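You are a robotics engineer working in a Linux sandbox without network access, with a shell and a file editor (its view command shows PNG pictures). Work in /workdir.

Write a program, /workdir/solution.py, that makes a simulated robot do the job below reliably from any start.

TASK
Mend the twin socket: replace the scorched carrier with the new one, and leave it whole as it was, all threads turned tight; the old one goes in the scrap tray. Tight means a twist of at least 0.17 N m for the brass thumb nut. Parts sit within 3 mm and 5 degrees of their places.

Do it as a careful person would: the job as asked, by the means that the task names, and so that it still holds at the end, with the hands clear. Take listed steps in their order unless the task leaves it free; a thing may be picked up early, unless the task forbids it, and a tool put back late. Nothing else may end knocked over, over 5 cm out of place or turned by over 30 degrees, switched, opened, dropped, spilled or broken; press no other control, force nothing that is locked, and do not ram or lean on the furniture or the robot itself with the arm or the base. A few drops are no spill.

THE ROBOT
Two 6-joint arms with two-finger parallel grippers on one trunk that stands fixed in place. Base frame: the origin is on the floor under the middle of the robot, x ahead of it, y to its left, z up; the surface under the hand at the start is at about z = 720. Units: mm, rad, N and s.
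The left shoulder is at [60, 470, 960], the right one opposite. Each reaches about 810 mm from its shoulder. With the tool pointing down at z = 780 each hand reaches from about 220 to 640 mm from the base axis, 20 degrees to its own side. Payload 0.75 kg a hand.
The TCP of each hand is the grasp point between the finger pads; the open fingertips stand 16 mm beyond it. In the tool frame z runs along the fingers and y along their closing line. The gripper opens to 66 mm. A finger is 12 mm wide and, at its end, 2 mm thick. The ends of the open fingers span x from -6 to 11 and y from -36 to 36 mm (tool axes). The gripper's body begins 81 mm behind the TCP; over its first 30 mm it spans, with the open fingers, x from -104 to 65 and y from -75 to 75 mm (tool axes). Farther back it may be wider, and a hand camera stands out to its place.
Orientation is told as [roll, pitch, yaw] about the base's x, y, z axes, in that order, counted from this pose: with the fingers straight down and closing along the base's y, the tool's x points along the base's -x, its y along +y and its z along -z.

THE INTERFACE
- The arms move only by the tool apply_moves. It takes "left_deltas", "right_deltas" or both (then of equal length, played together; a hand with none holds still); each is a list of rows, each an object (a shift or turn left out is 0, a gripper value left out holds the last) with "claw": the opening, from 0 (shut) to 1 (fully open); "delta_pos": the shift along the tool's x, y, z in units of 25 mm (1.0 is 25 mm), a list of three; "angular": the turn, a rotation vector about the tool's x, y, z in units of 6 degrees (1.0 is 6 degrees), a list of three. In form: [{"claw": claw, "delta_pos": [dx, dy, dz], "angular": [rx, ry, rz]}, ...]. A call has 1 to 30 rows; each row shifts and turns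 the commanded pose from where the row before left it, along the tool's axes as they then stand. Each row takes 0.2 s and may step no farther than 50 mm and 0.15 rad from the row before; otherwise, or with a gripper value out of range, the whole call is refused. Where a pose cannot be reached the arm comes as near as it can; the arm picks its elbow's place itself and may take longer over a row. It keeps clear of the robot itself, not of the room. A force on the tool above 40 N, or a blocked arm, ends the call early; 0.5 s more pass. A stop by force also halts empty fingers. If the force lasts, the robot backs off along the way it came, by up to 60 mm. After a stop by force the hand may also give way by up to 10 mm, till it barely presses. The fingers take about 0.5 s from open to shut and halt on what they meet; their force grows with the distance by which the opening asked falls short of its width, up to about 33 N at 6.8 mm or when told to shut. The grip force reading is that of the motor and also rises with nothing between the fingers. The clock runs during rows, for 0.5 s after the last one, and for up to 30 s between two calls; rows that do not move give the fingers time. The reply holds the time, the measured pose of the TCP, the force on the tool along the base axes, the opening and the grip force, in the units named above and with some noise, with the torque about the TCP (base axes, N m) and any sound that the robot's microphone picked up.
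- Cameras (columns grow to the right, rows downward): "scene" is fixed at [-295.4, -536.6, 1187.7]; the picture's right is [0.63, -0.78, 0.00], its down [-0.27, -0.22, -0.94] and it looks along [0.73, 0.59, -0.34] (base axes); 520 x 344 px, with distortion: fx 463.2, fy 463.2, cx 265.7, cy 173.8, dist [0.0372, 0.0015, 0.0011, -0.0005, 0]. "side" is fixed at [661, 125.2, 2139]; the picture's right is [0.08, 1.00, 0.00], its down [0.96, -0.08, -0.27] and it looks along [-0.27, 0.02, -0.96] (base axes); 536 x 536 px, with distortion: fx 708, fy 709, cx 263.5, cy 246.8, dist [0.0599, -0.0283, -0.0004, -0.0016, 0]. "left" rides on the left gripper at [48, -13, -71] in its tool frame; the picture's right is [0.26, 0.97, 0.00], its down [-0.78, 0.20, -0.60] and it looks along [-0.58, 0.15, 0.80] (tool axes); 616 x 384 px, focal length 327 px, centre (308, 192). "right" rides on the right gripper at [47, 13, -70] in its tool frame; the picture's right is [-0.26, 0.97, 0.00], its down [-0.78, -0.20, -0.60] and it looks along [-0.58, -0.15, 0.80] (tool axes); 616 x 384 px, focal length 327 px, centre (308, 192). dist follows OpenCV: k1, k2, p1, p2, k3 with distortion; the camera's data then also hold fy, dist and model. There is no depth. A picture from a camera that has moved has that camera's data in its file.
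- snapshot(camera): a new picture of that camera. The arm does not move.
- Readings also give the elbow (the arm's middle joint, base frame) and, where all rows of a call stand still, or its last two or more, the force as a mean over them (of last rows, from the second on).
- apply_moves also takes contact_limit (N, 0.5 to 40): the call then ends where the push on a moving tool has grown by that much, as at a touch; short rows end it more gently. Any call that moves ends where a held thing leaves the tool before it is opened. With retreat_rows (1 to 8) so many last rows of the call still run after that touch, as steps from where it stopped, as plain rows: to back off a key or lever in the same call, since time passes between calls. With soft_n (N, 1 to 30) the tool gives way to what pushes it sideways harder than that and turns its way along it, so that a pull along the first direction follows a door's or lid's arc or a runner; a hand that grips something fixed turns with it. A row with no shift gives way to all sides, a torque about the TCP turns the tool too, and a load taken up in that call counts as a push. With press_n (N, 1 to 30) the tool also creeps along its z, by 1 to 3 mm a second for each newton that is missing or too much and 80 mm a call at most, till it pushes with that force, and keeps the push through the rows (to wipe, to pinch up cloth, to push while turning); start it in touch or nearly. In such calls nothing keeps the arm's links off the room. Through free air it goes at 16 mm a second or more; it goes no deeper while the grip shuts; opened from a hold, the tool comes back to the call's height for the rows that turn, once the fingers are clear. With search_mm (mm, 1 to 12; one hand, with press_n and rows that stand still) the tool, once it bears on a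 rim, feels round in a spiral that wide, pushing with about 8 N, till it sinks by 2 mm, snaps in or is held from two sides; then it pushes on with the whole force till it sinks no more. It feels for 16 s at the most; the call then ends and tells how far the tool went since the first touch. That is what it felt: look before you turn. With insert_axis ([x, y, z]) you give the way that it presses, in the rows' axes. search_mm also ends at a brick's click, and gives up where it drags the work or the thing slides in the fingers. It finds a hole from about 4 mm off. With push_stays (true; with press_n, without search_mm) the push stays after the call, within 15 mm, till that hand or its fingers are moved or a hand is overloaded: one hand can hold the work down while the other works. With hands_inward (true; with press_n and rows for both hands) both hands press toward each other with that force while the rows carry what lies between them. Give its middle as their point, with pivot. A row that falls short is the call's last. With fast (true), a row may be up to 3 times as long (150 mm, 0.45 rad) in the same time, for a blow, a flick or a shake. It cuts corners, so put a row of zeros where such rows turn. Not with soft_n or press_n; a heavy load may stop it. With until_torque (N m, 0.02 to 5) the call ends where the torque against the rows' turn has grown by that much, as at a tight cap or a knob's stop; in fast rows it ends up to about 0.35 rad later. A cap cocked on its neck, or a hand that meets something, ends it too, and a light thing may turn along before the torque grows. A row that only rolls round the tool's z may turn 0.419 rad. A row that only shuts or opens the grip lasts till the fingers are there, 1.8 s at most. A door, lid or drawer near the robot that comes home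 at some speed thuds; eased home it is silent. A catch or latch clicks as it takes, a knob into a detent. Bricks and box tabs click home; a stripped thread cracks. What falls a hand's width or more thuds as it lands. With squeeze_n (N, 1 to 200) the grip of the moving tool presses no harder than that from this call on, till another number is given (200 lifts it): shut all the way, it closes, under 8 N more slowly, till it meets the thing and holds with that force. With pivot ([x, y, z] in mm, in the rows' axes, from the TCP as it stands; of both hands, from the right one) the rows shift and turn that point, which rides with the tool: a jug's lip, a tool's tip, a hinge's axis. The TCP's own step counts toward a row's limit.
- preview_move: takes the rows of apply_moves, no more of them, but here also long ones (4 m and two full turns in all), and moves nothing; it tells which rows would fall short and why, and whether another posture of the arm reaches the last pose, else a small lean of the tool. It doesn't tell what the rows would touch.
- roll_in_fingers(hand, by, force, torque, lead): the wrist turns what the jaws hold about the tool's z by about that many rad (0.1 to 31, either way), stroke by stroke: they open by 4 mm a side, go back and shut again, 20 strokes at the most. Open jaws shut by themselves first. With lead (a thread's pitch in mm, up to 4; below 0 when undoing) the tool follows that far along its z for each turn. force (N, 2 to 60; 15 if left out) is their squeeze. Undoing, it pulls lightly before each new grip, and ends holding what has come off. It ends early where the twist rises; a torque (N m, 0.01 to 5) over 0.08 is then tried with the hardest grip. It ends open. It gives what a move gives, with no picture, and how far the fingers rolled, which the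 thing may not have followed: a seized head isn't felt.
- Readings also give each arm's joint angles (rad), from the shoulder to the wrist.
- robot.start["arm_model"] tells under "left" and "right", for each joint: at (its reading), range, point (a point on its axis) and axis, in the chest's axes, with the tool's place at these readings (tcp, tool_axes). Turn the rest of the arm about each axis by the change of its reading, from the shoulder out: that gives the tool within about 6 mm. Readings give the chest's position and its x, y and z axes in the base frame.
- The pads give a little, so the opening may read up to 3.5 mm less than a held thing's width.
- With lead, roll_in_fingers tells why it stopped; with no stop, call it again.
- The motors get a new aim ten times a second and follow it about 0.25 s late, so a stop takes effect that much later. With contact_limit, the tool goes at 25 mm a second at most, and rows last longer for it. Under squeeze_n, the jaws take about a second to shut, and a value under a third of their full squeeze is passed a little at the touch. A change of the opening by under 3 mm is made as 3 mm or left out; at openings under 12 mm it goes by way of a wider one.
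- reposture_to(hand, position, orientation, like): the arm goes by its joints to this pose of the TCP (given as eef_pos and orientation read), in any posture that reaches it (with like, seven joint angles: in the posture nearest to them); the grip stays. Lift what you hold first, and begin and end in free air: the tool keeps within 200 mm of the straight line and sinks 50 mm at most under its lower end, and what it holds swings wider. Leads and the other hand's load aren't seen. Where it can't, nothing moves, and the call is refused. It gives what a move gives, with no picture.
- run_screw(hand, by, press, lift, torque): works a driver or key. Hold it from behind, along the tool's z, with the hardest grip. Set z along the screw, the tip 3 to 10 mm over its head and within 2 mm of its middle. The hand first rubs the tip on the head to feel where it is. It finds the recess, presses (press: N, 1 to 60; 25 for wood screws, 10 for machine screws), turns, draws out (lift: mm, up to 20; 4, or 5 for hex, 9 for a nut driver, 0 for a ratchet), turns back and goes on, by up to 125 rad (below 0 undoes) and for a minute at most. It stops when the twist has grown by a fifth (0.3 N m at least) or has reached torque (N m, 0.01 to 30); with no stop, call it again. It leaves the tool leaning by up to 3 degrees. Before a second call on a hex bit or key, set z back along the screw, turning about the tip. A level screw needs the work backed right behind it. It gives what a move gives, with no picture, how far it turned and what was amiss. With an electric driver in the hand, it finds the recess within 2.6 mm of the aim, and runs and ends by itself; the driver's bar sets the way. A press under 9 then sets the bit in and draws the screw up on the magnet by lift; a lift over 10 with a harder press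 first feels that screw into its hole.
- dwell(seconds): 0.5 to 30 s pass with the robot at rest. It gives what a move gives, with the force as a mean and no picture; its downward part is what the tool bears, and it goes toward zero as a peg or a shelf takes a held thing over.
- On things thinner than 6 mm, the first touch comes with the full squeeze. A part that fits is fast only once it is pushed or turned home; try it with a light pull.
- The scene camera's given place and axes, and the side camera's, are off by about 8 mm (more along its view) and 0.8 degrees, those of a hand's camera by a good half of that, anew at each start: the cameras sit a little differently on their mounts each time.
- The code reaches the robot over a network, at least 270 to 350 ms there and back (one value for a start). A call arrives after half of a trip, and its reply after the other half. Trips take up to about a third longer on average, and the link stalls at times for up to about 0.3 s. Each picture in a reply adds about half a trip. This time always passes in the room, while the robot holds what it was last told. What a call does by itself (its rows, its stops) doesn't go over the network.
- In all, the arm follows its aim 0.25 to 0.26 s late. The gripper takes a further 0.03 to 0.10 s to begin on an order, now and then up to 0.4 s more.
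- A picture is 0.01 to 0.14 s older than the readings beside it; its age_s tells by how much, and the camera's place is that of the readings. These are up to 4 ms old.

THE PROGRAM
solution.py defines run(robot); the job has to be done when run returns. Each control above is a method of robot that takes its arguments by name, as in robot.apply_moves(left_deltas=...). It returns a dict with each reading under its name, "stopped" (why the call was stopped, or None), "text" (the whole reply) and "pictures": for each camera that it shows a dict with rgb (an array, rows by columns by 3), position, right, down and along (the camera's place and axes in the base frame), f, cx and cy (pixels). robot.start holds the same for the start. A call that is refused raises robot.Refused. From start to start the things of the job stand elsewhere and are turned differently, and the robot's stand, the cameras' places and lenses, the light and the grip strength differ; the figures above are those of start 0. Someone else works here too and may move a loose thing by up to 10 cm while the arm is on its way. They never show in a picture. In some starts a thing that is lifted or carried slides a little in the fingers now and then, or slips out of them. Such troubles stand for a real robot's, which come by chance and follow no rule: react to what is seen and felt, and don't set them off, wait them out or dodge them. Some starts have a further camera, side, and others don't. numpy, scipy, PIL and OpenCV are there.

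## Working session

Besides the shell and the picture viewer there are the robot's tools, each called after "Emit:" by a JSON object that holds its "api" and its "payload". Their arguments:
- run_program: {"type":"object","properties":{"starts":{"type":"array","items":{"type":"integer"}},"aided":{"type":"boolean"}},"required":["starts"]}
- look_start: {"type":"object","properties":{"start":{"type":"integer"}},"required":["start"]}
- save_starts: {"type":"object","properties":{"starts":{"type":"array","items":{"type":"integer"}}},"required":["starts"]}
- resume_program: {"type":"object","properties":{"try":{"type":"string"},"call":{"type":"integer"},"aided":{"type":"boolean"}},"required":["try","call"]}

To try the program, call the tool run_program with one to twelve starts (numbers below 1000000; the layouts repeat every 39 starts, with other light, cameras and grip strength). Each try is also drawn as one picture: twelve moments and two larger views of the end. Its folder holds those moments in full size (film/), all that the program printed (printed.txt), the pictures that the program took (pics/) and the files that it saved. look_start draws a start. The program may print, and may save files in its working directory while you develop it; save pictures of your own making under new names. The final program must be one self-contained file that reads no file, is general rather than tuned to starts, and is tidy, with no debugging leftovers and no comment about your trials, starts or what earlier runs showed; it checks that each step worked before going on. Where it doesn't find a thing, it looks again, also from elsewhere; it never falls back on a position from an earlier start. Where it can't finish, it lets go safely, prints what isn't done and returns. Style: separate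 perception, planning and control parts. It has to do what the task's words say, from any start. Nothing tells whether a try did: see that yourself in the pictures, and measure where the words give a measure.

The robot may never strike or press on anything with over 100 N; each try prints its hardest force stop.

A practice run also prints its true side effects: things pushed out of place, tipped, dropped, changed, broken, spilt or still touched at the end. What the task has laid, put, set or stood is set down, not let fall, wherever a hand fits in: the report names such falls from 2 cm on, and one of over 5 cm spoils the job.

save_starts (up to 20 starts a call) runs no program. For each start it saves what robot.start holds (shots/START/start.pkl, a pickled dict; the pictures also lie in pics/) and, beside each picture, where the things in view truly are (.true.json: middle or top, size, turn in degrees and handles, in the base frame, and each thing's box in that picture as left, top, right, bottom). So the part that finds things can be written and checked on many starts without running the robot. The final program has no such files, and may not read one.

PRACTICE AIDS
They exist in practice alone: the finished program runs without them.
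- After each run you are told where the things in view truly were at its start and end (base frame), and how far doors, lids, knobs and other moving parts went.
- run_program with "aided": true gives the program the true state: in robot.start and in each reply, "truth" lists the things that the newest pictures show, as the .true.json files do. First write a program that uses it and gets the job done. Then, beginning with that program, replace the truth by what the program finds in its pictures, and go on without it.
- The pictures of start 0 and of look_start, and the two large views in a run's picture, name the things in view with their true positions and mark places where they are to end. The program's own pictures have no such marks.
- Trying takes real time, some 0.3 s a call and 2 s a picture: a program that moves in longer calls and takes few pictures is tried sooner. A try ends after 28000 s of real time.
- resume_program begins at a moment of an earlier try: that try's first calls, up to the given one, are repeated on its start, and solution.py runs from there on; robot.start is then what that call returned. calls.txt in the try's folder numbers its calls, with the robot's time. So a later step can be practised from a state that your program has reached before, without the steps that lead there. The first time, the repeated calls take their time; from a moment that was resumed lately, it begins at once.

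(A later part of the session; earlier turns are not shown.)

```bash
cd /workdir && cat src/p3*.py
```

```text
# ======================================================================================
# Planning
# ======================================================================================

FINGERTIP = 17.
LONGEST_REACH, NUT_REACH = 594., 582.
OUT_OF_REACH = 1e3


def rolled(T, angle):
    """The tool pose T after the last joint has turned on by the angle."""
    return T @ level((0, 0, 0), -angle)


def at_height(T, height):
    return shifted(T, UP * (height - T[2, 3]))


class Kinematics:
    """The six moving joints of an arm, in terms of the poses that the robot reads."""
    JOINTS = [0, 1, 3, 4, 5, 6]

    def __init__(self, start, side):
        model, chest = start['arm_model'][side], pose(start['chest position'], nearest_turn(np.array(start['chest axes']).T))
        self.zero = np.array(model['at'])[self.JOINTS]
        self.points = apply(chest, model['point'])[self.JOINTS]
        self.axes = unit(np.array(model['axis']) @ chest[:3, :3].T)[self.JOINTS]
        self.tool = chest @ pose(model['tcp'], nearest_turn(np.array(model['tool_axes']).T))
        self.shoulder, elbow, wrist = self.points[[1, 2, 4]]
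        self.length, self.hand_length = norm(elbow - self.shoulder) + norm(wrist - elbow), norm(self.tool[:3, 3] - wrist)

    def forward(self, joints):
        """The tool's pose, and how it follows each joint."""
        T, points, axes = np.eye(4), [], []
        for point, axis, angle in zip(self.points, self.axes, joints - self.zero):
            points.append(apply(T, point))
            axes.append(T[:3, :3] @ axis)
            R = turn(axis * angle)
            T = T @ pose(point - R @ point, R)
        T = T @ self.tool
        return T, np.c_[np.cross(axes, T[:3, 3] - points), axes].T

    def solve(self, T, joints):
        """The joint angles for the pose T that are next to the given ones."""
        weights = np.repeat([1., 200.], 3)
        for _ in range(50):
            reached, J = self.forward(joints)
            miss, J = gap(reached, T) * weights, J * weights[:, None]
            if np.abs(miss).max() < 1e-3:
                break
            step = np.linalg.solve(J.T @ J + np.eye(6), J.T @ miss)
            joints = joints + step / max(1, np.abs(step).max() / .3)
        return joints

    def wrist(self, T):
        """The way from the shoulder to the wrist."""
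        return T[..., :3, 3] - self.hand_length * T[..., :3, 2] - self.shoulder

    def reach(self, joints):
        """How far out the wrist is."""
        return norm(self.wrist(self.forward(joints)[0])[:2])

    def posture(self, T):
        """The wrist's distance from the shoulder, its bend and the hand's roll, for one pose or many."""
        wrist, fingers, closing = self.wrist(T), T[..., :3, 2], T[..., :3, 1]
        slope = np.arccos(np.minimum(norm(wrist) / self.length, 1)) - np.arcsin(unit(wrist)[..., 2])
        forearm = unit(wrist * [1, 1, 0]) * np.cos(slope)[..., None] - UP * np.sin(slope)[..., None]
        hinge = np.cross(forearm, fingers)
        bend = np.arctan2((hinge * unit(np.cross(UP, wrist))).sum(-1), (forearm * fingers).sum(-1))
        return norm(wrist), bend, np.arctan2((np.cross(closing, hinge) * fingers).sum(-1), (hinge * closing).sum(-1))

    def within_reach(self, T):
        wrist = self.wrist(T)
        return shifted(T, -unit(wrist) * max(0, norm(wrist) - LONGEST_REACH - 5))

    def path(self, A, B, step):
        """Poses along the straight way from A to B that keep the hand's roll within its range."""
        first, last = self.posture(A)[2], self.posture(B)[2]
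        way = gap(rolled(A, -first), rolled(B, -last))
        count = int(np.ceil(max(norm(way[:3]) / step, norm(way[3:]) / .09, abs(last - first) / .11, 1)))
        shares = np.arange(1, count + 1) / count
        if count > 1:
            shares = np.r_[.35 / count, shares[:-1], 1 - .3 / count, 1]
        return [self.within_reach(rolled(stepped(rolled(A, -first), way * share), first + (last - first) * share))
                for share in shares]


def grasps(part):
    """The tool's possible poses in the part's frame, and what their leans cost."""
    poses, costs = [], []
    for yaw, lean in itertools.product(part.turns, part.leans):
        R = turn(UP * yaw) @ FINGERS_DOWN @ turn(Y * lean)
        poses.append(pose(UP * (part.tip_height + 6) - R[:, 2] * (FINGERTIP - 6), R))
        costs.append((lean / (.35 if lean > 0 else .2)) ** 2)
    return np.array(poses), np.array(costs)


def hand_points(opening):
    """Points on the fingers, the gripper's body and the camera."""
    finger = np.vstack(FINGER_PIECES + [[(12, 13, -10), (-11, 13, -10)]]) + Y * opening / 2
    body = list(itertools.product((-104, -62, -20, 22, 65), (-75, -38, 0, 38, 75), (-81,)))
    return np.vstack([finger, finger * [1, -1, 1], body, [(48, 0, -52), (72, 0, -66)]])


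class Planner:
    """Chooses arms, grasps, places to put things down, and heights to travel at."""

    def __init__(self, scene, arms):
        self.scene, self.arms = scene, arms
        self.clutter = self.unsure = np.ones(TableMap.POINTS.shape[:2], np.float32)

    def map_table(self, views):
        """Notes what is bare table: the seen, plain stretch between the things that stand on it."""
        table = TableMap(views, TABLE + 3)
        corners = np.vstack([part.corners(part.T)[:, :2] for part in self.scene.standing()])
        corners = np.r_[corners, np.c_[np.full(len(corners), corners[:, 0].min()), corners[:, 1]]]
        cells = np.round((corners - TableMap.POINTS[0, 0]) / TableMap.CELL).astype(np.int32)
        between = cv2.fillConvexPoly(np.zeros(self.clutter.shape, np.uint8), cv2.convexHull(cells[:, ::-1].copy()), 1)
        beyond = cv2.distanceTransform(1 - between, cv2.DIST_L2, 3) * TableMap.CELL
        self.clutter = np.float32(cv2.blur(table.kinds[..., STRANGE], (3, 3)) > .5)
        self.unsure = np.float32(np.maximum(.3 * ~table.seen, np.clip(beyond / 80, 0, 1)))

    def avoid(self, part, T):
        self.clutter[TableMap.covered(part, T, 5)] = 1

    def strain(self, arm, tools, part, apart=()):
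        """What it costs to have the tool at each of these poses, working on the part among the others."""
        distance, bend, roll = arm.kinematics.posture(arm.eye.as_read(tools))
        cost = (np.maximum(distance - 520, 0) / 30) ** 2 + (np.maximum(.7 - bend, 0) / .2) ** 2 + .05 * roll ** 2
        barred = (distance > LONGEST_REACH - 5) | (bend < .15) | (bend > 2.1) | (np.abs(roll) > 2.8)
        points = hand_points(part.opening) @ np.swapaxes(tools[..., :3, :3], -1, -2) + tools[..., None, :3, 3]
        for other in self.scene.standing():
            if other not in apart:
                local = np.abs(apply(inverse(other.T), points))
                cost = cost + 30 * (local < [other.size[0] / 2 + 8, other.size[1] / 2 + 8, other.height + 8]).all(-1).any(-1)
        return cost + OUT_OF_REACH * barred

    def grasp(self, part, goals=(), onto=None, arms=None, source=True):
        """The cheapest cost, arm and grasp for taking the part and setting it at one of the goals."""
        poses, leaning = grasps(part)
        options = []
        for arm in arms or self.arms:
            cost = leaning.copy()
            if source:
                cost += self.strain(arm, part.T @ poses, part, [part.root])
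            if len(goals):
                cost += self.strain(arm, np.array(goals)[:, None] @ poses, part, [part.root, onto.root]).min(0)
            options.append((cost.min(), arm, poses[cost.argmin()]))
        return min(options, key=lambda option: option[0])

    def seat(self, arm, part, onto, seats):
        """Of equal seats for a held part, the one that suits the arm best."""
        tools = onto.T @ np.array(seats) @ inverse(part.local)
        return seats[self.strain(arm, tools, part, [onto.root]).argmin()]

    def parking(self, arm, part, taker=None, worth=OUT_OF_REACH):
        """A free place on the table for a held part; worth is what it may cost to have it in the taker's reach."""
        crowded = np.zeros_like(self.clutter)
        for other in self.scene.standing():
            crowded[TableMap.covered(other, other.T, 10)] = 1
        places, costs = [], []
        for turned in np.radians(np.arange(-180, 180, 30)):
            yaw, cost = yaw_of(part.T) + turned, .1 * turned ** 2
            for grid, margin, weight in ((self.clutter, 10, part.size[0] * 4), (self.clutter, 30, 12), (self.unsure, 12, 50),
                                         (crowded, 15, 400), (crowded, 45, 15)):
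                size = np.array(part.size[:2]) + 2 * margin
                stamp = TableMap.stamp(size, yaw, norm(size) / 2)
                cost = cost + weight * cv2.filter2D(grid, -1, stamp / stamp.sum(), borderType=cv2.BORDER_REPLICATE)
            cost = (cost + norm(TableMap.POINTS - part.T[:2, 3]) / 250 + TableMap.POINTS[..., 0] / 200)[::4, ::4].ravel()
            for cell in np.argsort(cost)[:500]:
                places.append(level(np.r_[TableMap.POINTS[::4, ::4].reshape(-1, 2)[cell], TABLE], yaw))
                costs.append(cost[cell])
        places = np.array(places)
        costs = np.array(costs) + self.strain(arm, places @ inverse(part.local), part)
        if taker is not None:
            poses, leaning = grasps(part)
            costs += np.min([self.strain(taker, places @ grasp, part) + lean for grasp, lean in zip(poses, leaning)], axis=0).clip(0, worth)
        if costs.min() >= OUT_OF_REACH:
            raise DeadEnd(f'there is no place to put the {part.name} down')
        return places[costs.argmin()]

    def travel_height(self, arm, goal):
        """The tool's lowest height that takes the fingers and their load over all on the way."""
        here, load = arm.T, arm.held
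        way = here[:3, 3] + np.linspace(0, 1, 30)[:, None] * (goal[:3, 3] - here[:3, 3])
        radius, below, top = 55., FINGERTIP + 12, TABLE + 15
        if load is not None:
            radius = max(radius, norm(np.array(load.size[:2])) / 2 + 15)
            below = max(here[2, 3] - load.corners(load.T)[:, 2].min(), FINGERTIP)
        for other in self.scene.standing():
            outside = np.abs(apply(inverse(other.T), way)[:, :2]) - np.array(other.size[:2]) / 2
            if norm(np.maximum(outside, 0)).min() < radius:
                top = max(top, other.T[2, 3] + other.height)
        return top + 10 + below

    def nut_arm(self, nut, shift=np.zeros(3)):
        """The arm that is nearest to a nut's stud, and its wrist's distance when it works there."""
        tool = shifted(self.scene.block.T @ nut.seat @ pose(UP * 45, FINGERS_DOWN), shift)
        return min(((arm, norm(arm.kinematics.wrist(arm.eye.as_read(tool)))) for arm in self.arms), key=lambda pair: pair[1])

    def socket_shift(self):
        """The shortest slide of the socket that brings both nuts well within reach."""
        block = self.scene.block
        taken = self.clutter + self.unsure >= 1
        for other in self.scene.standing():
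            taken |= TableMap.covered(other, other.T, 10)
        taken &= ~TableMap.covered(block, block.T, 22)

        def cost(shift):
            short = max(self.nut_arm(nut, shift)[1] for nut in self.scene.nuts) - (NUT_REACH - 8)
            return norm(shift) + 20 * max(short, 0) + .3 * taken[TableMap.covered(block, shifted(block.T, shift), 5)].sum()
        return min((turn(UP * yaw) @ X * length for yaw in np.radians(range(90, 271, 15)) for length in range(10, 130, 8)), key=cost)

    @staticmethod
    def viewpoint(arm, point, height):
        """A tool pose at that height from which the camera looks at the point."""
        way = (point - arm.kinematics.shoulder) * [1, 1, 0]
        position = arm.kinematics.shoulder * [1, 1, 0] + unit(way) * np.clip(norm(way) - 45, 170, 500) + UP * height
        return level(position, np.arctan2(way[1], way[0])) @ pose(rotation=FINGERS_DOWN)
```

```bash
cd /workdir && cat src/p4*.py
```

```text
# ======================================================================================
# Control
# ======================================================================================

FULL_OPENING = 66.
HARDEST_GRIP = 200.
JOINT_JERK = np.array([.8, 1.2, 1., 2.5, 2.5, 2.5]) * 1e-3


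class Link:
    """The robot and its latest readings."""

    def __init__(self, robot):
        self.robot, self.readings = robot, robot.start

    def call(self, control, **arguments):
        try:
            reply = getattr(self.robot, control)(**arguments)
        except self.robot.Refused as refusal:
            raise Trouble(f'a call was refused: {refusal}')
        if 'time_s' in reply:
            self.readings = reply
        return reply


class JointLag:
    """How far each joint's command must lead it to move it back (first row) or forth (second row).

    Friction holds a joint still between the two. The shoulder's lag grows with the arm's reach.
    """
    BASE = np.array([[-1.8, -2, -13, -3, -3, -2.5], [1.8, 7, .5, 3, 3, 2.5]]) * 1e-3
    PER_MM = np.array([[0, -88, 0, 0, 0, 0], [0, -24, 0, 0, 0, 0]]) * 1e-6
    GAIN = np.array([.1, .4, .3, .05, .15, 0])

    def __init__(self):
        self.learned = np.zeros((2, 6))

    def band(self, reach):
        """The middle and the half width of the band."""
        back, forth = self.BASE + self.PER_MM * reach + self.learned
        return (back + forth) / 2, np.maximum((forth - back) / 2, .0015)

    def learn(self, reach, ways, moved, lag):
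        """Only a joint that has come some way shows its lag."""
        middle, half = self.band(reach)
        surplus = np.clip(lag - middle - ways * half, -.012, .012)
        self.learned += np.array([ways < 0, ways > 0]) * (moved * ways > .012) * self.GAIN * surplus


class Arm:
    """Moves one arm. Goals are true poses; the eye turns them into the poses that the robot reads."""

    def __init__(self, link, side):
        self.link, self.side = link, side
        self.kinematics, self.lag = Kinematics(link.readings, side), JointLag()
        self.eye = Eye(link.readings['pictures'][side], self.read, self.width)
        self.command, self.staleness = self.read, np.inf
        self.held, self.gripping = None, False

    def reading(self, name):
        return self.link.readings[f'{self.side}_{name}']

    @property
    def read(self):
        return pose(self.reading('eef_pos'), Rotation.from_euler('xyz', self.reading('orientation')).as_matrix() @ FINGERS_DOWN)

    @property
    def T(self):
        return self.eye.true(self.read)

    @property
    def width(self):
        return self.reading('gripper_width')

    @property
    def twist(self):
        """The torque against a clockwise turn of the hand."""
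        return self.reading('moment')[2]

    @property
    def joints(self):
        return self.kinematics.solve(self.read, np.array(self.reading('joint angles'))[Kinematics.JOINTS])

    @property
    def at_ease(self):
        """The command that holds the hand where it is, without pushing."""
        joints = self.joints
        return self.kinematics.forward(joints + self.lag.band(self.kinematics.reach(joints))[0])[0]

    def look(self):
        return self.eye.view(self.link.call('snapshot', camera=self.side)['pictures'][self.side], self.width)

    def grip(self, opening, squeeze=HARDEST_GRIP):
        self.link.call('apply_moves', **{f'{self.side}_deltas': [{'claw': opening / FULL_OPENING}]}, squeeze_n=squeeze)
        self.gripping = opening == 0

    def renew_command(self, stale=0):
        """Commands outright the pose that the hand is in, for the sum of the steps strays a little with each call."""
        if self.staleness >= stale:
            self.command, self.staleness = self.at_ease, 0
            orientation = Rotation.from_matrix(self.command[:3, :3] @ FINGERS_DOWN).as_euler('xyz')
            self.link.call('reposture_to', hand=self.side, position=self.command[:3, 3].tolist(),
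                           orientation=orientation.tolist(), like=self.reading('joint angles'))

    def send(self, commands, **options):
        """Plays commanded poses; tells whether they were ended by a stop that the options ask for."""
        rows = []
        for command in commands:
            step = offset(self.command, command)
            most = .41 if norm(step[:5]) < 1e-6 else .145
            count = int(np.ceil(max(norm(step[:3]) / 45, norm(step[3:]) / most, 1e-9)))
            for left in range(count, 0, -1):
                part = np.round(offset(self.command, command) / left, 9)
                rows.append({'delta_pos': (part[:3] / 25).tolist(), 'angular': (part[3:] / np.radians(6)).tolist()})
                self.command = nudged(self.command, part)
                self.staleness += norm(part[:3]) / 50
        for first in range(0, len(rows), 30):
            self.staleness += 1
            stopped = self.link.call('apply_moves', **{f'{self.side}_deltas': rows[first:first + 30]}, **options)['stopped']
            if stopped:
                self.renew_command()
                if not options:
                    raise Trouble(stopped)
                return True
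        return False

    def drive(self, commands):
        """Plays commanded joint angles."""
        self.send([self.kinematics.forward(joints)[0] for joints in commands])

    def follow(self, postures, free=True):
        """Goes through joint postures, leading each joint by its lag; free is whether the hand touches nothing."""
        before = self.joints
        ways, last, commands = np.zeros(6), before.copy(), []
        for joints in postures:
            moves = np.abs(joints - last) > .002
            ways[moves], last[moves] = np.sign(joints - last)[moves], joints[moves]
            middle, half = self.lag.band(self.kinematics.reach(joints))
            commands.append(joints + middle + half * ways)
        self.drive(commands + commands[-1:])
        if free:
            after = self.joints
            self.lag.learn(self.kinematics.reach(after), ways, after - before, commands[-1] - after)

    def line(self, goal, step=25., free=True):
        self.renew_command(stale=9)
        postures = [self.joints]
        for T in self.kinematics.path(self.read, self.eye.as_read(goal), step):
            postures.append(self.kinematics.solve(T, postures[-1]))
        self.follow(postures[1:], free)

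    def settle(self, goal, across=.7, upward=1.5, tilt=.02, yaw=.012, tries=5):
        """Works off what is left of the way to the goal, moving as few joints as will do."""
        weights, extra = 1 / np.array([across, across, upward, tilt, tilt, yaw]), np.zeros((2, 6))
        for _ in range(tries):
            self.renew_command(stale=4)
            miss, joints = gap(self.read, self.eye.as_read(goal)) * weights, self.joints
            if max(norm(miss[:2]), np.abs(miss[2:]).max()) < 1:
                return
            J, options = self.kinematics.forward(joints)[1] * weights[:, None], []
            for use in list(itertools.product((0, 1), repeat=6))[1:]:
                step = np.linalg.lstsq(J * use, miss, rcond=1e-9)[0] * use
                options.append((np.sum((J @ step - miss) ** 2) + np.sum((J * use * JOINT_JERK) ** 2), step))
            step = min(options, key=lambda option: option[0])[1]
            step *= min(1, .03 / np.abs(step).max())
            middle, half = self.lag.band(self.kinematics.reach(joints))
            sides = np.array([step < 0, step > 0])
            self.drive([joints + step + middle + np.sign(step) * half + (extra * sides).sum(0)] * 3 + [joints + step + middle])
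            extra += sides * .6 * np.clip(joints + step - self.joints, -.004, .004)

    def goto(self, goal, **tolerances):
        if norm(gap(self.T, goal) * [1, 1, 1, 100, 100, 100]) > 4:
            self.line(goal, 12.)
        self.settle(goal, **tolerances)

    def swung(self, T, by):
        """The joint angles after the shoulder alone has lifted the hand from the pose T."""
        joints = self.kinematics.solve(self.eye.as_read(T), self.joints)
        return joints + np.eye(6)[1] * by / self.kinematics.forward(joints)[1][2, 1]

    def poised(self, goal, height):
        """The pose from which a dip of that height ends at the goal."""
        return self.eye.true(self.kinematics.forward(self.swung(goal, height))[0])

    def dip(self, by):
        """Goes down by the shoulder alone, on an arc that no other joint's lag disturbs."""
        self.follow([self.swung(self.T, -way) for way in np.arange(1, 5) * by / 4], free=False)

    def stir(self, centre, inner, outer, push=4.):
        """Bears lightly on what holds the hand up and moves it round the centre in a widening spiral."""
        joints = self.swung(at_height(centre, self.T[2, 3]), -push)
        middle, half = self.lag.band(self.kinematics.reach(joints))
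        joints[2] = self.joints[2]
        pushing, levers = joints + middle + half * np.eye(6)[1], norm(self.kinematics.forward(joints)[1][:2].T)
        commands = []
        for row, radius in enumerate(np.linspace(inner, outer, 20)):
            angle = row * 2 * np.pi / 6.5
            sideways, outward = (radius / levers[[0, 4]] + half[[0, 4]]) * [np.cos(angle), np.sin(angle)]
            commands.append(pushing + [sideways, 0, 0, 0, outward, sideways + .012 * np.sin(1.6 * angle)])
        self.drive(commands + [pushing])

    def rise(self, by, step=8., free=True):
        goal = shifted(self.T, UP * by)
        self.line(goal, step, free)
        if goal[2, 3] - self.T[2, 3] > 4:
            self.line(goal, step)

    def travel(self, goal, height):
        """Goes to the goal, crossing over at that height or more."""
        if height > self.T[2, 3] + 3:
            self.rise(height - self.T[2, 3], 20.)
        self.line(at_height(goal, max(goal[2, 3], height)), 30.)
        if height > goal[2, 3] + 3:
            self.line(goal, 15.)

    def lower(self, goal, beyond, step=4.):
        """Goes down to a little beyond the goal unless something holds the hand up; returns its height over the goal."""
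        aim = left = self.T[2, 3] - goal[2, 3]
        while aim > -beyond:
            aim = max(aim - step, -beyond)
            self.line(shifted(goal, UP * aim), 3., free=False)
            before, left = left, self.T[2, 3] - goal[2, 3]
            if left - aim > 2.5 and before - left < step / 2:
                break
        return left

    def roll(self, to, step=.4, **options):
        """Turns the last joint alone."""
        angle = to - self.kinematics.posture(self.command)[2]
        count = max(1, int(np.ceil(abs(angle) / step)))
        return self.send([rolled(self.command, angle * (index + 1) / count) for index in range(count)], **options)
```

```bash
cd /workdir && cat src/p5*.py
```

```text
# ======================================================================================
# The job
# ======================================================================================

STROKE = 1.5 * np.pi
THREAD_LENGTH, PITCH = 6., 1.
RISE = PITCH * STROKE / (2 * np.pi)
SEATED_TWIST, FINAL_TWIST = .15, .38  # the wrist's reading includes up to 0.12 N m of its own friction
NUDGES = [(0, 0), (0, 0), (0, 1), (0, -1), (1.2, 0), (-1.2, 0)]


def between_jaws(local):
    """A part's pose in the tool frame once the jaws have centred it."""
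    up, across = unit(local[:3, 2] * [1, 0, 1]), Y * (1 if local[1, 1] >= 0 else -1)
    return pose(local[:3, 3] * [1, 0, 1], np.c_[np.cross(across, up), across, up])


class Handler:
    """Finds, takes and places parts."""

    def __init__(self, robot):
        self.link = Link(robot)
        self.arms = [Arm(self.link, side) for side in ('left', 'right')]
        self.scene = Scene([arm.eye for arm in self.arms])
        self.planner = Planner(self.scene, self.arms)
        self.working = None

    # ---- moving about

    def withdraw(self, arm):
        rest = pose((280, .9 * arm.kinematics.shoulder[1], 1000), FINGERS_DOWN)
        arm.travel(rest, self.planner.travel_height(arm, rest))

    def go(self, arm, goal):
        if self.working not in (None, arm):
            self.withdraw(self.working)
        self.working = arm
        arm.travel(goal, self.planner.travel_height(arm, goal))

    # ---- looking

    def survey(self):
        """Finds the socket, the tray and the new carrier, and maps the table around them."""
        scene, views = self.scene, []
        for arm in sorted(self.arms, key=lambda arm: abs(arm.T[1, 3])):
            self.withdraw(arm)
        for middle, yaw in ((20, 0), (-60, .5), (100, -.5)):
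            for arm in self.arms:
                for x in (160, 260, 360, 450):
                    self.go(arm, level((x, middle + .53 * arm.kinematics.shoulder[1], 1060), yaw) @ pose(rotation=FINGERS_DOWN))
                    views.append(arm.look())
            missing = [part for part in (scene.block, scene.tray, scene.new) if part.local is None and not scene.search(views, part)]
            if not missing:
                break
        else:
            raise DeadEnd(f'the {missing[0].name} was not found')
        for arm in self.arms[::-1]:
            self.go(arm, self.planner.viewpoint(arm, scene.block.T[:3, 3], 950))
            views.append(arm.look())
            scene.track(views[-1], scene.block) or scene.search(views[-1:], scene.block)
        self.planner.map_table(views)

    def find(self, arm, part):
        """Looks round the place where a part was last, ever wider, till it shows."""
        views, place = [], part.T[:3, 3]
        for height, shifts in ((930, [(0, 0)]), (980, [(-80, 0), (30, 80), (30, -80)]), (1050, [(-120, 130), (-120, -130), (60, 0)])):
            for shift in shifts:
                self.go(arm, self.planner.viewpoint(arm, place + np.r_[shift, 0], height))
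                views.append(arm.look())
                if arm.held is not None:
                    corners = arm.held.corners(arm.held.local)
                    views[-1].mask(apply(arm.eye.mount, np.r_[corners, corners + arm.held.local[:3, 2] * arm.held.height]))
            if self.scene.search(views, part):
                return
        raise DeadEnd(f'the {part.name} was not found again')

    def observe(self, arm, part):
        """Takes a picture and corrects the poses of the hand's load, the part and what the part rides on."""
        view, root, before = arm.look(), part.root, part.root.T
        if arm.held is not None:
            self.check_load(arm, view)
        if not self.scene.track(view, root):
            self.find(arm, root)
            raise Trouble(f'the {root.name} was not where it had been')
        if norm(gap(before, root.T) * [1, 1, 1, 0, 0, 100]) > 30:
            raise Trouble(f'the {root.name} has moved')
        return view

    def check_grip(self, arm):
        """Notices an empty hand, and finds what it has lost."""
        part = arm.held
        if part is not None and arm.width < part.size[1] - 4:
            arm.held = None
            self.scene.lay(part, level(np.r_[part.T[:2, 3], TABLE], yaw_of(part.T)), spread(30, 1, 1, 30))
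            arm.grip(FULL_OPENING)
            self.find(arm, part)
            raise Trouble(f'the {part.name} has slipped out')

    def check_load(self, arm, view):
        """Measures how the held part sits in the fingers."""
        self.check_grip(arm)
        part = arm.held
        part.local = between_jaws(part.local)
        if len(self.scene.family(part)) > 1 or part.shows_well:
            if not self.scene.measure(view, part, spread((2, .6), 2, (1, 3), 1)):
                self.scene.measure(view, part, spread((6, .6), 5, (1, 12), 1))

    # ---- taking

    def reach_for(self, arm, part, grasp):
        """Brings the open fingers round a part."""
        above = UP * (part.size[2] - part.tip_height + 5)
        self.go(arm, shifted(part.T @ grasp, above + UP * 30))
        arm.grip(part.opening)
        self.observe(arm, part)
        arm.goto(shifted(part.T @ grasp, above), across=1.5)
        self.observe(arm, part)
        arm.goto(shifted(part.T @ grasp, above), across=.7)
        if arm.lower(part.T @ grasp, beyond=0, step=8.) > 4:
            arm.rise(15)
            raise Trouble(f'the fingers did not get round the {part.name}')
        arm.settle(part.T @ grasp, across=.7, upward=.8)

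    def shut_on(self, arm, part, squeeze):
        arm.grip(0, squeeze)
        if abs(arm.width - part.size[1] + 1) > 3.5:
            arm.grip(part.opening)
            raise Trouble(f'the fingers did not shut on the {part.name}')

    def lift(self, arm, part):
        """Grips the part that the fingers are round, and draws it straight out of its seat."""
        self.shut_on(arm, part, part.squeeze)
        height = 12 if part.parent is None else part.depth + 8
        if part.parent is not None:
            self.scene.loosen(part.root, spread(1.5, 0, 0, 1))
        part.local, part.parent, arm.held = between_jaws(inverse(arm.T) @ part.T), arm, part
        arm.rise(height, step=3., free=False)
        self.check_load(arm, arm.look())

    def take(self, part, arm, grasp):
        self.reach_for(arm, part, grasp)
        self.lift(arm, part)

    def holder(self, part):
        return next((arm for arm in self.arms if arm.held is part), None)

    # ---- placing

    def let_go(self, arm):
        part = arm.held
        arm.renew_command()
        arm.grip(part.opening)
        arm.held = None
        arm.rise(part.size[2] - part.tip_height + 15, step=5.)

    def set_down(self, arm, place):
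        """Lowers the held part onto a level surface; tells whether that was as low as expected."""
        part = arm.held
        goal = place @ inverse(part.local)
        arm.goto(shifted(goal, UP * 8), across=2.5, upward=2.5, yaw=.05)
        return arm.lower(goal, beyond=12) < 6

    def park(self, part, taker=None, worth=OUT_OF_REACH):
        """Puts a part on a free place of the table."""
        arm = self.holder(part)
        if arm is None:
            cost, arm, grasp = self.planner.grasp(part)
            if cost >= OUT_OF_REACH:
                raise DeadEnd(f'the {part.name} is out of reach')
            self.take(part, arm, grasp)
        place = self.planner.parking(arm, part, taker, worth)
        self.go(arm, shifted(place @ inverse(part.local), UP * 20))
        self.check_load(arm, arm.look())
        if not self.set_down(arm, place):
            self.planner.avoid(part, place)
            raise Trouble(f'something is in the way of the {part.name}')
        self.scene.lay(part, level(np.r_[part.T[:2, 3], TABLE], yaw_of(part.T)), spread(2, .2, .3, 2))
        self.let_go(arm)
        self.observe(arm, part)

    def fetch(self, part, onto, seats):
        """Gets a part into a hand that can bring it to one of the seats, by way of the table if need be."""
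        goals = [onto.T @ seat for seat in seats]
        for _ in range(3):
            last_cost, taker, _ = self.planner.grasp(part, goals, onto, source=False)
            if last_cost >= OUT_OF_REACH:
                break
            arm = self.holder(part)
            if arm is None:
                cost, arm, grasp = self.planner.grasp(part, goals, onto)
                if cost < min(OUT_OF_REACH, last_cost + self.planner.grasp(part)[0] + 6):
                    self.take(part, arm, grasp)
                    return arm
            elif self.planner.strain(arm, np.array(goals) @ inverse(part.local), part).min() < OUT_OF_REACH:
                return arm
            self.park(part, taker)
        raise DeadEnd(f'no hand can bring the {part.name} to the {onto.name}')

    def look_past(self, arm, onto, seat):
        """Looks at a seat from beside it, where the load hides less."""
        part = arm.held
        aside = onto.T[:3, 1] * np.sign(onto.T[:3, 1] @ (arm.kinematics.shoulder - onto.T[:3, 3])) * part.aside
        self.go(arm, shifted(onto.T @ seat @ inverse(part.local), aside + UP * (part.depth + 12)))
        self.observe(arm, onto)
        arm.line(shifted(onto.T @ seat @ inverse(part.local), UP * (part.depth + 10)), 12.)

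    def aim(self, arm, onto, seat):
        """Holds the load just over its seat, looking and correcting in turn; returns the tool's goal."""
        part = arm.held
        for _ in range(0 if part is self.scene.cover else 3):
            view = self.observe(arm, onto)
            if onto.parent is not None:
                self.scene.measure(view, onto, spread(.6, .2, .2, 1))
            above = arm.poised(shifted(onto.T @ seat @ inverse(part.local), UP * part.depth), 3.5)
            if norm(gap(arm.T, above) * [1, 1, .3, 30, 30, 30]) < 2.5:
                break
            arm.goto(above, across=1.)
        return onto.T @ seat @ inverse(part.local)

    def pass_rim(self, arm, rim):
        """Works the load past a rim that may hold it up with the tool at that pose; tells whether it is past."""
        arm.goto(arm.poised(rim, 3.5), across=.5, yaw=.008)
        arm.dip(arm.T[2, 3] - rim[2, 3] + 4.5)
        caught = max(arm.T[2, 3], rim[2, 3] - .2)
        for radii in ((.3, 1.4), (1.4, 2.6)):
            if arm.T[2, 3] > caught - 1.8:
                arm.stir(rim, *radii)
        return arm.T[2, 3] <= caught - 1.8

    def insert(self, arm, onto, seats):
        """Sets the held part into its seat and lets go."""
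        part = arm.held
        seat = self.planner.seat(arm, part, onto, seats)
        self.go(arm, shifted(onto.T @ seat @ inverse(part.local), UP * (part.depth + 15)))
        for nudge in NUDGES:
            if part.aside:
                self.look_past(arm, onto, seat)
            goal = self.aim(arm, onto, shifted(seat, np.r_[nudge, 0]))
            self.scene.loosen(onto.root, spread(1, 0, 0, .5))
            if all(self.pass_rim(arm, shifted(goal, UP * rim)) for rim in part.rims):
                goal = at_height(arm.T, goal[2, 3])
                if arm.lower(goal, beyond=4) > 1.5:
                    arm.stir(goal, 1., 2.)
                if arm.T[2, 3] < goal[2, 3] + 2.2:
                    part.parent, part.local = onto, seat
                    self.let_go(arm)
                    return seat
            arm.rise(goal[2, 3] + part.depth + 6 - arm.T[2, 3], step=4., free=False)
        raise Trouble(f'the {part.name} did not go in')

    def fit(self, part, onto, seats):
        """Brings a part into its seat, and checks that it sits there."""
        arm = self.fetch(part, onto, seats)
        seat = self.insert(arm, onto, seats)
        if not self.scene.measure(self.observe(arm, onto), part, spread(1.5, 3, 4, 2)):
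            raise Trouble(f'the {part.name} does not show in its seat')
        miss = offset(seat, part.local)
        if norm(miss[:3]) > 2.5 or norm(miss[3:]) > .07:
            raise Trouble(f'the {part.name} is not right in its seat')
        part.local = level(part.local[:3, 3] * [1, 1, 0] + seat[2, 3] * UP, yaw_of(part.local))


class Job(Handler):
    """The steps of the repair."""

    def __init__(self, robot):
        super().__init__(robot)
        self.slid = np.zeros(3)

    def steps(self):
        scene = self.scene
        both_ways = [scene.old.seat, scene.old.seat @ level((0, 0, 0), np.pi)]
        return ([('find the parts', self.survey)]
                + [('take off a thumb nut', partial(self.unscrew, nut)) for nut in scene.nuts]
                + [('take off the cover', partial(self.park, scene.cover)),
                   ('take out the scorched carrier', partial(self.park, scene.old, self.arms[1], 2)),
                   ('seat the new carrier', partial(self.fit, scene.new, scene.block, both_ways))]
                + [('move a contact bar', partial(self.move_bar, bar)) for bar in scene.bars]
                + [('put the scorched carrier in the tray', self.scrap),
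                   ('put the cover on', partial(self.fit, scene.cover, scene.block, [scene.cover.seat]))]
                + [('screw a thumb nut on', partial(self.screw_on, nut)) for nut in scene.nuts]
                + [('check that the first nut is still tight', partial(self.tighten, scene.nuts[0])),
                   ('slide the socket back', self.slide_back)])

    # ---- carriers and bars

    def move_bar(self, bar):
        """The bar gets the same place in the socket as it had."""
        new = self.scene.new
        self.fit(bar, new, [level((0, 0, 0), np.pi * (new.local[0, 0] < 0)) @ bar.seat])

    def scrap(self):
        old, tray = self.scene.old, self.scene.tray
        seats = [level(UP * TRAY_FLOOR, yaw) for yaw in np.radians(range(0, 360, 30))]
        arm = self.fetch(old, tray, seats)
        seat = self.planner.seat(arm, old, tray, seats)
        self.go(arm, shifted(tray.T @ seat @ inverse(old.local), UP * 75))
        self.observe(arm, tray)
        arm.line(shifted(tray.T @ seat @ inverse(old.local), UP * 40))
        if not self.set_down(arm, tray.T @ seat):
            raise Trouble('the scorched carrier did not get down into the tray')
        old.local, old.parent = inverse(tray.T) @ old.T, tray
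        self.let_go(arm)

    # ---- the socket's place

    def slide_socket(self, shift):
        """Slides the whole socket over the table by its cover."""
        block, cover = self.scene.block, self.scene.cover
        cost, arm, grasp = self.planner.grasp(cover, [shifted(cover.T, shift)], block)
        if cost >= OUT_OF_REACH:
            raise DeadEnd('the socket is out of reach')
        self.reach_for(arm, cover, grasp)
        self.shut_on(arm, cover, cover.squeeze)
        before = arm.T
        arm.line(shifted(before, shift), 4., free=False)
        shift = gap(before, arm.T)[:3] * [1, 1, 0]
        block.local, self.slid = shifted(block.T, shift), self.slid + shift
        self.scene.loosen(block, spread(3, 0, 0, 3))
        arm.renew_command()
        arm.grip(cover.opening)
        arm.rise(45)
        self.observe(arm, block)

    def slide_back(self):
        if norm(self.slid) > 15:
            self.slide_socket(-self.slid)

    # ---- thumb nuts

    def nut_arm(self, nut):
        """The arm that turns this nut; slides the socket nearer if neither reaches."""
        for _ in range(3):
            arm, distance = self.planner.nut_arm(nut)
            if distance < NUT_REACH:
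                return arm
            self.slide_socket(self.planner.socket_shift())
        raise DeadEnd('a thumb nut is out of reach')

    def nut_height(self, arm, nut):
        """How far a nut on its stud stands above the cover."""
        if not self.scene.measure(self.observe(arm, nut), nut, spread(.4, 3, .5, .1)):
            raise Trouble('a thumb nut does not show on its stud')
        height = nut.local[2, 3] - nut.seat[2, 3]
        nut.local = shifted(nut.seat, UP * height)
        return height

    def straddle(self, arm, nut, roll):
        """Brings the fingers round a nut on its stud, with the last joint at roll."""
        grasp = pose(UP * (nut.tip_height + FINGERTIP), FINGERS_DOWN)
        self.reach_for(arm, nut, rolled(grasp, roll - arm.kinematics.posture(arm.eye.as_read(nut.T @ grasp))[2]))

    def grip_nut(self, arm, nut, roll):
        """Takes a fresh grip on the nut that the fingers are round."""
        arm.roll(roll)
        arm.settle(at_height(arm.T, nut.T[2, 3] + nut.tip_height + FINGERTIP), across=1., upward=1.)
        self.shut_on(arm, nut, HARDEST_GRIP)

    def stroke(self, arm, nut, way, **options):
        """Turns a nut up (way 1) or down (way -1) by one stroke; tells whether it came to a stop."""
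        self.grip_nut(arm, nut, -way * STROKE / 2)
        stopped = arm.roll(way * STROKE / 2, **options)
        arm.grip(nut.opening)
        height = nut.local[2, 3] - nut.seat[2, 3] + way * RISE
        nut.local = shifted(nut.seat, UP * np.clip(height, 0, THREAD_LENGTH))
        return stopped

    def wrench(self, arm, nut, roll, steps):
        """Turns a nut in small steps up to the final twist, pressing down so that the socket does not turn along."""
        self.grip_nut(arm, nut, roll)
        arm.renew_command()
        arm.dip(6)
        twists = [0.]
        for step in steps:
            arm.roll(roll + step, step=.08)
            twists.append(arm.twist)
            if np.mean(twists[-2:]) > FINAL_TWIST:
                break
        arm.renew_command()
        arm.grip(nut.opening)
        self.scene.loosen(self.scene.block, spread(2, 0, 0, 3))
        return np.mean(twists[-2:])

    def unscrew(self, nut):
        if self.holder(nut) is None and nut.parent is not None:
            arm = self.nut_arm(nut)
            self.straddle(arm, nut, -STROKE / 2)
            for _ in range(5):
                height = self.nut_height(arm, nut)
                if height > THREAD_LENGTH - .6:
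                    break
                if height < 1:
                    self.wrench(arm, nut, -STROKE / 2, [1.2])
                for _ in range(int(np.ceil((THREAD_LENGTH - height) / RISE))):
                    self.stroke(arm, nut, 1)
            else:
                raise Trouble('a thumb nut does not come up')
            self.stroke(arm, nut, 1)
            self.grip_nut(arm, nut, 0)
            self.lift(arm, nut)
        self.park(nut)

    def screw_on(self, nut):
        self.nut_arm(nut)
        if nut.parent is not self.scene.block:
            self.fit(nut, self.scene.block, [nut.seat @ level(UP * THREAD_LENGTH, yaw) for yaw in nut.turns])
        self.tighten(nut)

    def tighten(self, nut):
        """Runs a nut down its thread, if it is not down yet, and turns it tight."""
        arm = self.nut_arm(nut)
        self.straddle(arm, nut, STROKE / 2)
        for _ in range(6):
            height = self.nut_height(arm, nut)
            strokes = (self.stroke(arm, nut, -1, step=.4 if height - index * RISE > 2.5 else .15, until_torque=SEATED_TWIST)
                       for index in range(4))
            if (nut.tight or any(strokes)) and self.wrench(arm, nut, STROKE / 2, -.045 * np.arange(1, 30)) > FINAL_TWIST:
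                nut.tight = self.nut_height(arm, nut) < 1.8
                if not nut.tight:
                    raise DeadEnd('a thumb nut has jammed above its seat')
                arm.rise(25)
                return
            nut.tight = False
        raise Trouble('a thumb nut does not come tight')

    # ---- running the steps

    def recover(self):
        """After a mishap, frees a hand that grips something fixed, and looks for what it may have lost."""
        arm = self.working
        if arm is not None and arm.held is None and arm.gripping:
            arm.renew_command()
            arm.grip(min(arm.width + 12, FULL_OPENING))
        elif arm is not None:
            self.check_grip(arm)

    def carry_out(self, step):
        for attempt in range(8):
            try:
                if attempt:
                    self.recover()
                return step()
            except Trouble as trouble:
                print(f'Trying again: {trouble}.')
        raise DeadEnd('it did not work after several tries')

    def clear_hands(self):
        for arm in self.arms:
            self.withdraw(arm)


def run(robot):
    job = Job(robot)
    steps = job.steps()
    for index, (name, step) in enumerate(steps):
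        try:
            job.carry_out(step)
        except DeadEnd as reason:
            print(f'Cannot {name}: {reason}. Not done: ' + '; '.join(name for name, _ in steps[index:]))
            break
    job.clear_hands()
```

```bash
cd /workdir && cat src/p1*.py
```

```text
# ======================================================================================
# Perception: fitting the outline of a model to a hand camera's picture
# ======================================================================================

# Colour channels; a shape names the one in which it is brighter than its surroundings.
# Metal may glare or look black, so on it any change of colour or brightness is an edge.
RED, WHITE, YELLOW, DARK, METAL, LIGHT = range(6)
CHANNELS = np.array([[1, -1, 0], [0, 0, .6], [.25, .5, -.75], [-.2, -.2, -.2], [.17, .33, -.5], [.2, .2, .2]], np.float32)

# Corners of convex pieces that cover one finger, with y counted from its pad.
FINGER_PIECES = [
    [(7.6, 0, 17.2), (7.6, 2.2, 17.2), (-2.3, 0, 16.4), (18.5, 24.3, -36), (-20.7, 5, -36), (-20, 24, -36), (15, 5, -36)],
    [(24, 0, -47), (24, 22, -47), (15, 32, -45), (-20, 32, -45), (-20, 3, -45), (20, 0, -55), (20, 30, -55)]]


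class View:
    """A picture of a hand camera."""

    def __init__(self, picture):
        self.rgb = np.asarray(picture['rgb'], np.float32)
        self.rows, self.columns = self.rgb.shape[:2]
        self.focal = picture['f']
        self.centre = np.array([picture['cx'], picture['cy']])
        axes = np.array([picture['right'], picture['down'], picture['along']], float).T
        self.stated = pose(picture['position'], nearest_turn(axes))
        self.planes = cv2.GaussianBlur(self.rgb, (0, 0), .7) @ CHANNELS.T
        self.blind = np.zeros((self.rows, self.columns), bool)
        self.eye = self.tool_read = None
        self.gradients = {}

    @property
    def camera(self):
        """The camera's pose in the base frame, as far as it is known now."""
        return self.eye.true(self.tool_read) @ inverse(self.eye.mount)

    def project(self, points):
        return points[..., :2] / np.maximum(points[..., 2:], 5.) * self.focal + self.centre

    def pixel(self, uv):
        return (np.clip(uv[..., 1] + .5, 0, self.rows - 1).astype(int),
                np.clip(uv[..., 0] + .5, 0, self.columns - 1).astype(int))

    def sees(self, uv, margin=3):
        inside = (uv > margin).all(-1) & (uv < np.array([self.columns, self.rows]) - 1 - margin).all(-1)
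        return inside & ~self.blind[self.pixel(uv)]

    def mask(self, corners):
        """Leaves out what lies behind a convex body, given by its corners in the camera's frame."""
        hull = cv2.convexHull(np.round(self.project(corners)).astype(np.int32))
        covered = cv2.fillConvexPoly(np.zeros(self.blind.shape, np.uint8), hull, 1)
        self.blind |= cv2.dilate(covered, np.ones((7, 7), np.uint8)) > 0

    def gradient(self, blur):
        if blur not in self.gradients:
            planes = [cv2.GaussianBlur(plane, (0, 0), blur) for plane in cv2.split(self.planes)]
            slopes = [[cv2.Sobel(plane, -1, 1, 0), cv2.Sobel(plane, -1, 0, 1)] for plane in planes]
            self.gradients[blur] = (np.array(slopes).transpose(0, 2, 3, 1) * (blur / 8)).astype(np.float16)
        return self.gradients[blur]


class Shape:
    """A piece of a model.

    edges(eye) gives rows of point, tangent and outward direction as seen from the eye;
    hides(points, eye) tells which points it covers. A shape that is 'sunk' into the one
    listed before it is not covered by that one.
    """
    channel, weight, step, solid, sunk = None, 1., 3., False, False

    def __init__(self, at=(0, 0, 0), **fields):
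        self.at = at if np.shape(at) == (4, 4) else pose(at)
        self.__dict__.update(fields)

    def segment(self, a, b, out):
        a, b = np.asarray(a, float), np.asarray(b, float)
        count = max(2, int(norm(b - a) / self.step))
        points = a + (b - a) * ((np.arange(count) + .5) / count)[:, None]
        return np.c_[points, np.tile(np.r_[unit(b - a), out], (count, 1))]

    def circle(self, height=0.):
        count = max(10, int(2 * np.pi * abs(self.radius) / self.step))
        angles = (np.arange(count) + .5) * 2 * np.pi / count
        out = np.c_[np.cos(angles), np.sin(angles), 0 * angles]
        return np.c_[out * self.radius + UP * height, np.cross(UP, out), out]


class Line(Shape):
    def edges(self, eye):
        return self.segment(self.a, self.b, self.out)


class Ring(Shape):
    """A round spot; with a radius below 0, a round gap in its channel."""

    def edges(self, eye):
        return self.circle()


class Box(Shape):
    """Stands on its origin. Its edges are rounded, the upright ones by 'corner' more."""
    solid, rounding, corner = True, 0., 0.

    def edges(self, eye):
        middle = UP * self.size[2] / 2
        half, eye = np.array(self.size) / 2 - self.rounding, eye - middle
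        rows = [np.zeros((0, 9))]
        for a, sb, sc in itertools.product(range(3), (-1, 1), (-1, 1)):
            along, b, c = np.eye(3)[a], np.eye(3)[a - 2] * sb, np.eye(3)[a - 1] * sc
            extra = self.corner * (a == 2)
            point = (b + c) * (half - extra)
            facing = sum((eye - point) @ side > 0 for side in (b, c))
            if facing == 1 or (facing == 2 and self.channel == METAL and a != 2):
                out = unit(np.cross(along, eye - point) if facing == 1 else b + c)
                out *= np.sign(out @ (b + c))
                point = middle + point + out * (self.rounding + extra)
                reach = along * (half[a] - .7 - self.corner + extra)
                rows.append(self.segment(point - reach, point + reach, out))
        return np.vstack(rows)

    def hides(self, points, eye):
        half = np.array(self.size) / 2 - (.35 * self.rounding + .25)
        rays, points = eye - points + 1e-9, points - UP * self.size[2] / 2
        a, b = (-half - points) / rays, (half - points) / rays
        return np.maximum(np.minimum(a, b).max(1), 0) < np.minimum(np.maximum(a, b).min(1), 1)


class Cylinder(Shape):
    """Stands on its origin."""
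    solid = True

    def edges(self, eye):
        foot, top = self.circle(), self.circle(self.height)
        near = foot[:, 6:] @ eye > self.radius
        rows = [top, foot[near]]
        if norm(eye[:2]) > 1.2 * self.radius:
            for side in (-1, 1):
                out = turn(UP * side * np.arccos(self.radius / norm(eye[:2]))) @ unit(eye * [1, 1, 0])
                rows.append(self.segment(out * self.radius, out * self.radius + UP * self.height, out))
        return np.vstack(rows)

    def hides(self, points, eye):
        rays = eye - points + 1e-9
        a, b = (.2 - points[:, 2]) / rays[:, 2], (self.height - .2 - points[:, 2]) / rays[:, 2]
        first, last = np.maximum(np.minimum(a, b), 0), np.minimum(np.maximum(a, b), 1)
        closest = np.clip(-(points * rays)[:, :2].sum(1) / norm(rays[:, :2]) ** 2, first, last)
        return (first < last) & (norm((points + rays * closest[:, None])[:, :2]) < self.radius - .2)


def moved(shapes, T):
    return [type(shape)(**{**shape.__dict__, 'at': T @ shape.at}) for shape in shapes]


def contrast(channel, fall):
    """How much of an edge each point has; fall(channel) tells how a channel falls off outward there."""
    own, metal = fall(channel), channel == METAL
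    return np.where(metal, np.hypot(own, .4 * fall(np.full_like(channel, LIGHT))), own) if metal.any() else own


class Outline:
    """The edge points of a model that the camera sees. T and the blockers are in the camera's frame."""

    def __init__(self, view, model, T, blockers=(), margin=3):
        eye, rows = inverse(T)[:3, 3], [np.zeros((0, 13))]
        body = -1
        for index, shape in enumerate(model):
            body = body if shape.sunk else index
            if shape.channel is not None:
                edges, R = shape.edges(apply(inverse(shape.at), eye)), shape.at[:3, :3]
                rows.append(np.c_[apply(shape.at, edges[:, :3]), edges[:, 3:6] @ R.T, edges[:, 6:] @ R.T,
                                  np.tile([shape.channel, shape.weight, index, body], (len(edges), 1))])
        rows = np.vstack(rows)
        keep = (apply(T, rows[:, :3])[:, 2] > 15) & view.sees(view.project(apply(T, rows[:, :3])), margin)
        for index, shape in enumerate(list(model) + moved(blockers, inverse(T))):
            if shape.solid:
                local = inverse(shape.at)
                keep &= ~shape.hides(apply(local, rows[:, :3]), apply(local, eye)) | (rows[:, 11:] == index).any(1)
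        rows = rows[keep]
        self.points, self.channel, self.weight = rows[:, :3], rows[:, 9].astype(int), rows[:, 10]
        self.shape = rows[:, 11].astype(int)
        self.uv = view.project(apply(T, self.points))
        self.along = unit(view.project(apply(T, self.points + .1 * rows[:, 3:6])) - self.uv)
        normal = self.along[:, ::-1] * [-1, 1]
        outward = view.project(apply(T, self.points + .1 * rows[:, 6:9])) - self.uv
        self.normal = normal * np.sign((outward * normal).sum(1, keepdims=True) + 1e-12)

    def peaks(self, view, reach):
        """The offsets along each normal at which the picture has a fitting edge, and how clear each is."""
        steps = np.arange(-reach - 1.5, reach + 2.)
        uv = (self.uv + np.array([-1.2, 0, 1.2])[:, None, None] * self.along)[:, :, None] + self.normal[:, None] * steps[:, None]

        def fall(channel):
            index = [uv[..., 1], uv[..., 0], np.broadcast_to(channel[:, None], uv.shape[:3])]
            return -np.diff(map_coordinates(view.planes, index, order=1, mode='nearest').mean(0)).T

        drop = contrast(self.channel, fall).T
        a, b, c = drop[:, :-2], drop[:, 1:-1], drop[:, 2:]
        at = steps[1:-2] + .5 + np.clip(.5 * (a - c) / np.minimum(a - 2 * b + c, -1e-6), -.5, .5)
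        seen = view.sees(self.uv[:, None] + self.normal[:, None] * at[..., None], 1)
        strength = np.where((b > a) & (b >= c) & (b > 0) & seen, b, 0)
        best = np.argsort(-strength, axis=1)[:, :3]
        at, strength = np.take_along_axis(at, best, 1), np.take_along_axis(strength, best, 1)
        return at, strength ** 2 / (strength ** 2 + 2.5 ** 2) * np.sqrt(strength / (strength[:, :1] + 1e-6))


class Fit:
    """A model's pose T in the camera, fitted to the picture's edges from a first guess.

    share is the part of the outline that lies on edges. info and pull are the curvature and
    the slope, at T, of the log likelihood that the picture gives.
    """

    def __init__(self, view, model, T, prior, doubt, blockers=(), swell=.6):
        self.T, self.share, self.count, self.score = T, 0., 0, -np.inf
        known = np.zeros((8, 8))
        known[:6, :6], known[6:, 6:] = np.linalg.inv(doubt), np.eye(2) / swell ** 2
        bloom = np.zeros(2)
        for scale in (5, 3, 1.8, 1.2, .9):
            outline = Outline(view, model, T, blockers)
            if len(outline.points) < 8:
                return
            at, clear = outline.peaks(view, int(2.5 * scale + 2))
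            blooms = np.c_[np.array([0, 1, 0, -1, 0, 1])[outline.channel], np.isin(outline.channel, (YELLOW, METAL))]
            weight = outline.weight / (4 * scale ** 2)
            for _ in range(3):
                points = apply(T, outline.points)
                miss = at - (((view.project(points) - outline.uv) * outline.normal).sum(1) + blooms @ bloom)[:, None]
                match = clear * np.exp(-.5 * (miss / scale) ** 2)
                match /= match.sum(1, keepdims=True) + .15
                across = outline.normal * view.focal / points[:, 2:]
                slope = np.c_[across, -(across * points[:, :2]).sum(1) / points[:, 2]] @ T[:3, :3]
                J = np.c_[slope, np.cross(outline.points, slope), blooms]
                H = (J.T * match.sum(1) * weight) @ J + known
                step = np.linalg.solve(H, J.T @ ((match * miss).sum(1) * weight) - known @ np.r_[offset(prior, T), bloom])
                T, bloom = nudged(T, step[:6]), bloom + step[6:]
        self.T, self.outline, self.count = T, outline, len(outline.points)
        self.hit = (clear * np.exp(-.5 * (miss / 1.2) ** 2)).max(1)
        self.share = np.average(self.hit, weights=outline.weight)
        self.pull = known[:6, :6] @ offset(prior, T)
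        self.doubt = np.linalg.inv(H)[:6, :6]
        self.info = np.linalg.inv(self.doubt) - known[:6, :6]
        self.score = (self.hit - .25) @ outline.weight - .5 * offset(prior, T) @ self.pull

    @property
    def good(self):
        return self.count >= 15 and self.share >= .5


def guesses(view, model, prior, doubt, blockers):
    """A few distinct poses near the prior whose outlines lie well on the picture's edges."""
    outline = Outline(view, model, prior, blockers, margin=-60)
    if len(outline.points) < 8:
        return []
    random = np.random.default_rng(0)
    some = random.permutation(len(outline.points))[:160]
    points, normal, root = outline.points[some], outline.normal[some], np.linalg.cholesky(doubt)

    def projected(samples):
        steps = samples @ root.T
        turned = np.einsum('kij,nj->kni', Rotation.from_rotvec(steps[:, 3:]).as_matrix(), points)
        return view.project(apply(prior, turned + steps[:, None, :3]))

    samples = random.normal(size=(2500, 6)) * random.uniform(.3, 1.4, (2500, 1))
    for blur, jitter in ((6, .3), (4, .18), (2.5, .1), (2.5, 0)):
        uv = projected(samples)
        slopes, pixels = view.gradient(blur), view.pixel(uv)
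        edge = np.maximum(contrast(outline.channel[some], lambda channel: -(slopes[(channel, *pixels)] * normal).sum(-1)), 0)
        rating = ((edge / (edge + 6) - .12) * view.sees(uv, 1)) @ outline.weight[some] - .15 * (samples ** 2).sum(1)
        samples = samples[np.argsort(-rating)[:40]]
        if jitter:
            noise = random.normal(size=(800, 6)) * jitter * random.uniform(.2, 1, (800, 1))
            samples = np.r_[samples, np.repeat(samples, 20, 0) + noise]
    uv, chosen = projected(samples), []
    for index in range(len(samples)):
        if all(np.abs(((uv[index] - uv[other]) * normal).sum(1)).mean() > 2.5 for other in chosen):
            chosen.append(index)
    return [nudged(prior, root @ samples[index]) for index in chosen[:3]]


def locate(view, model, prior, doubt, blockers=(), **options):
    """The best fit of a model near its prior pose in the camera; doubt is in the model's axes."""
    starts = [prior] + guesses(view, model, prior, doubt, blockers)
    return max((Fit(view, model, T, prior, doubt, blockers, **options) for T in starts), key=lambda fit: fit.score)
```

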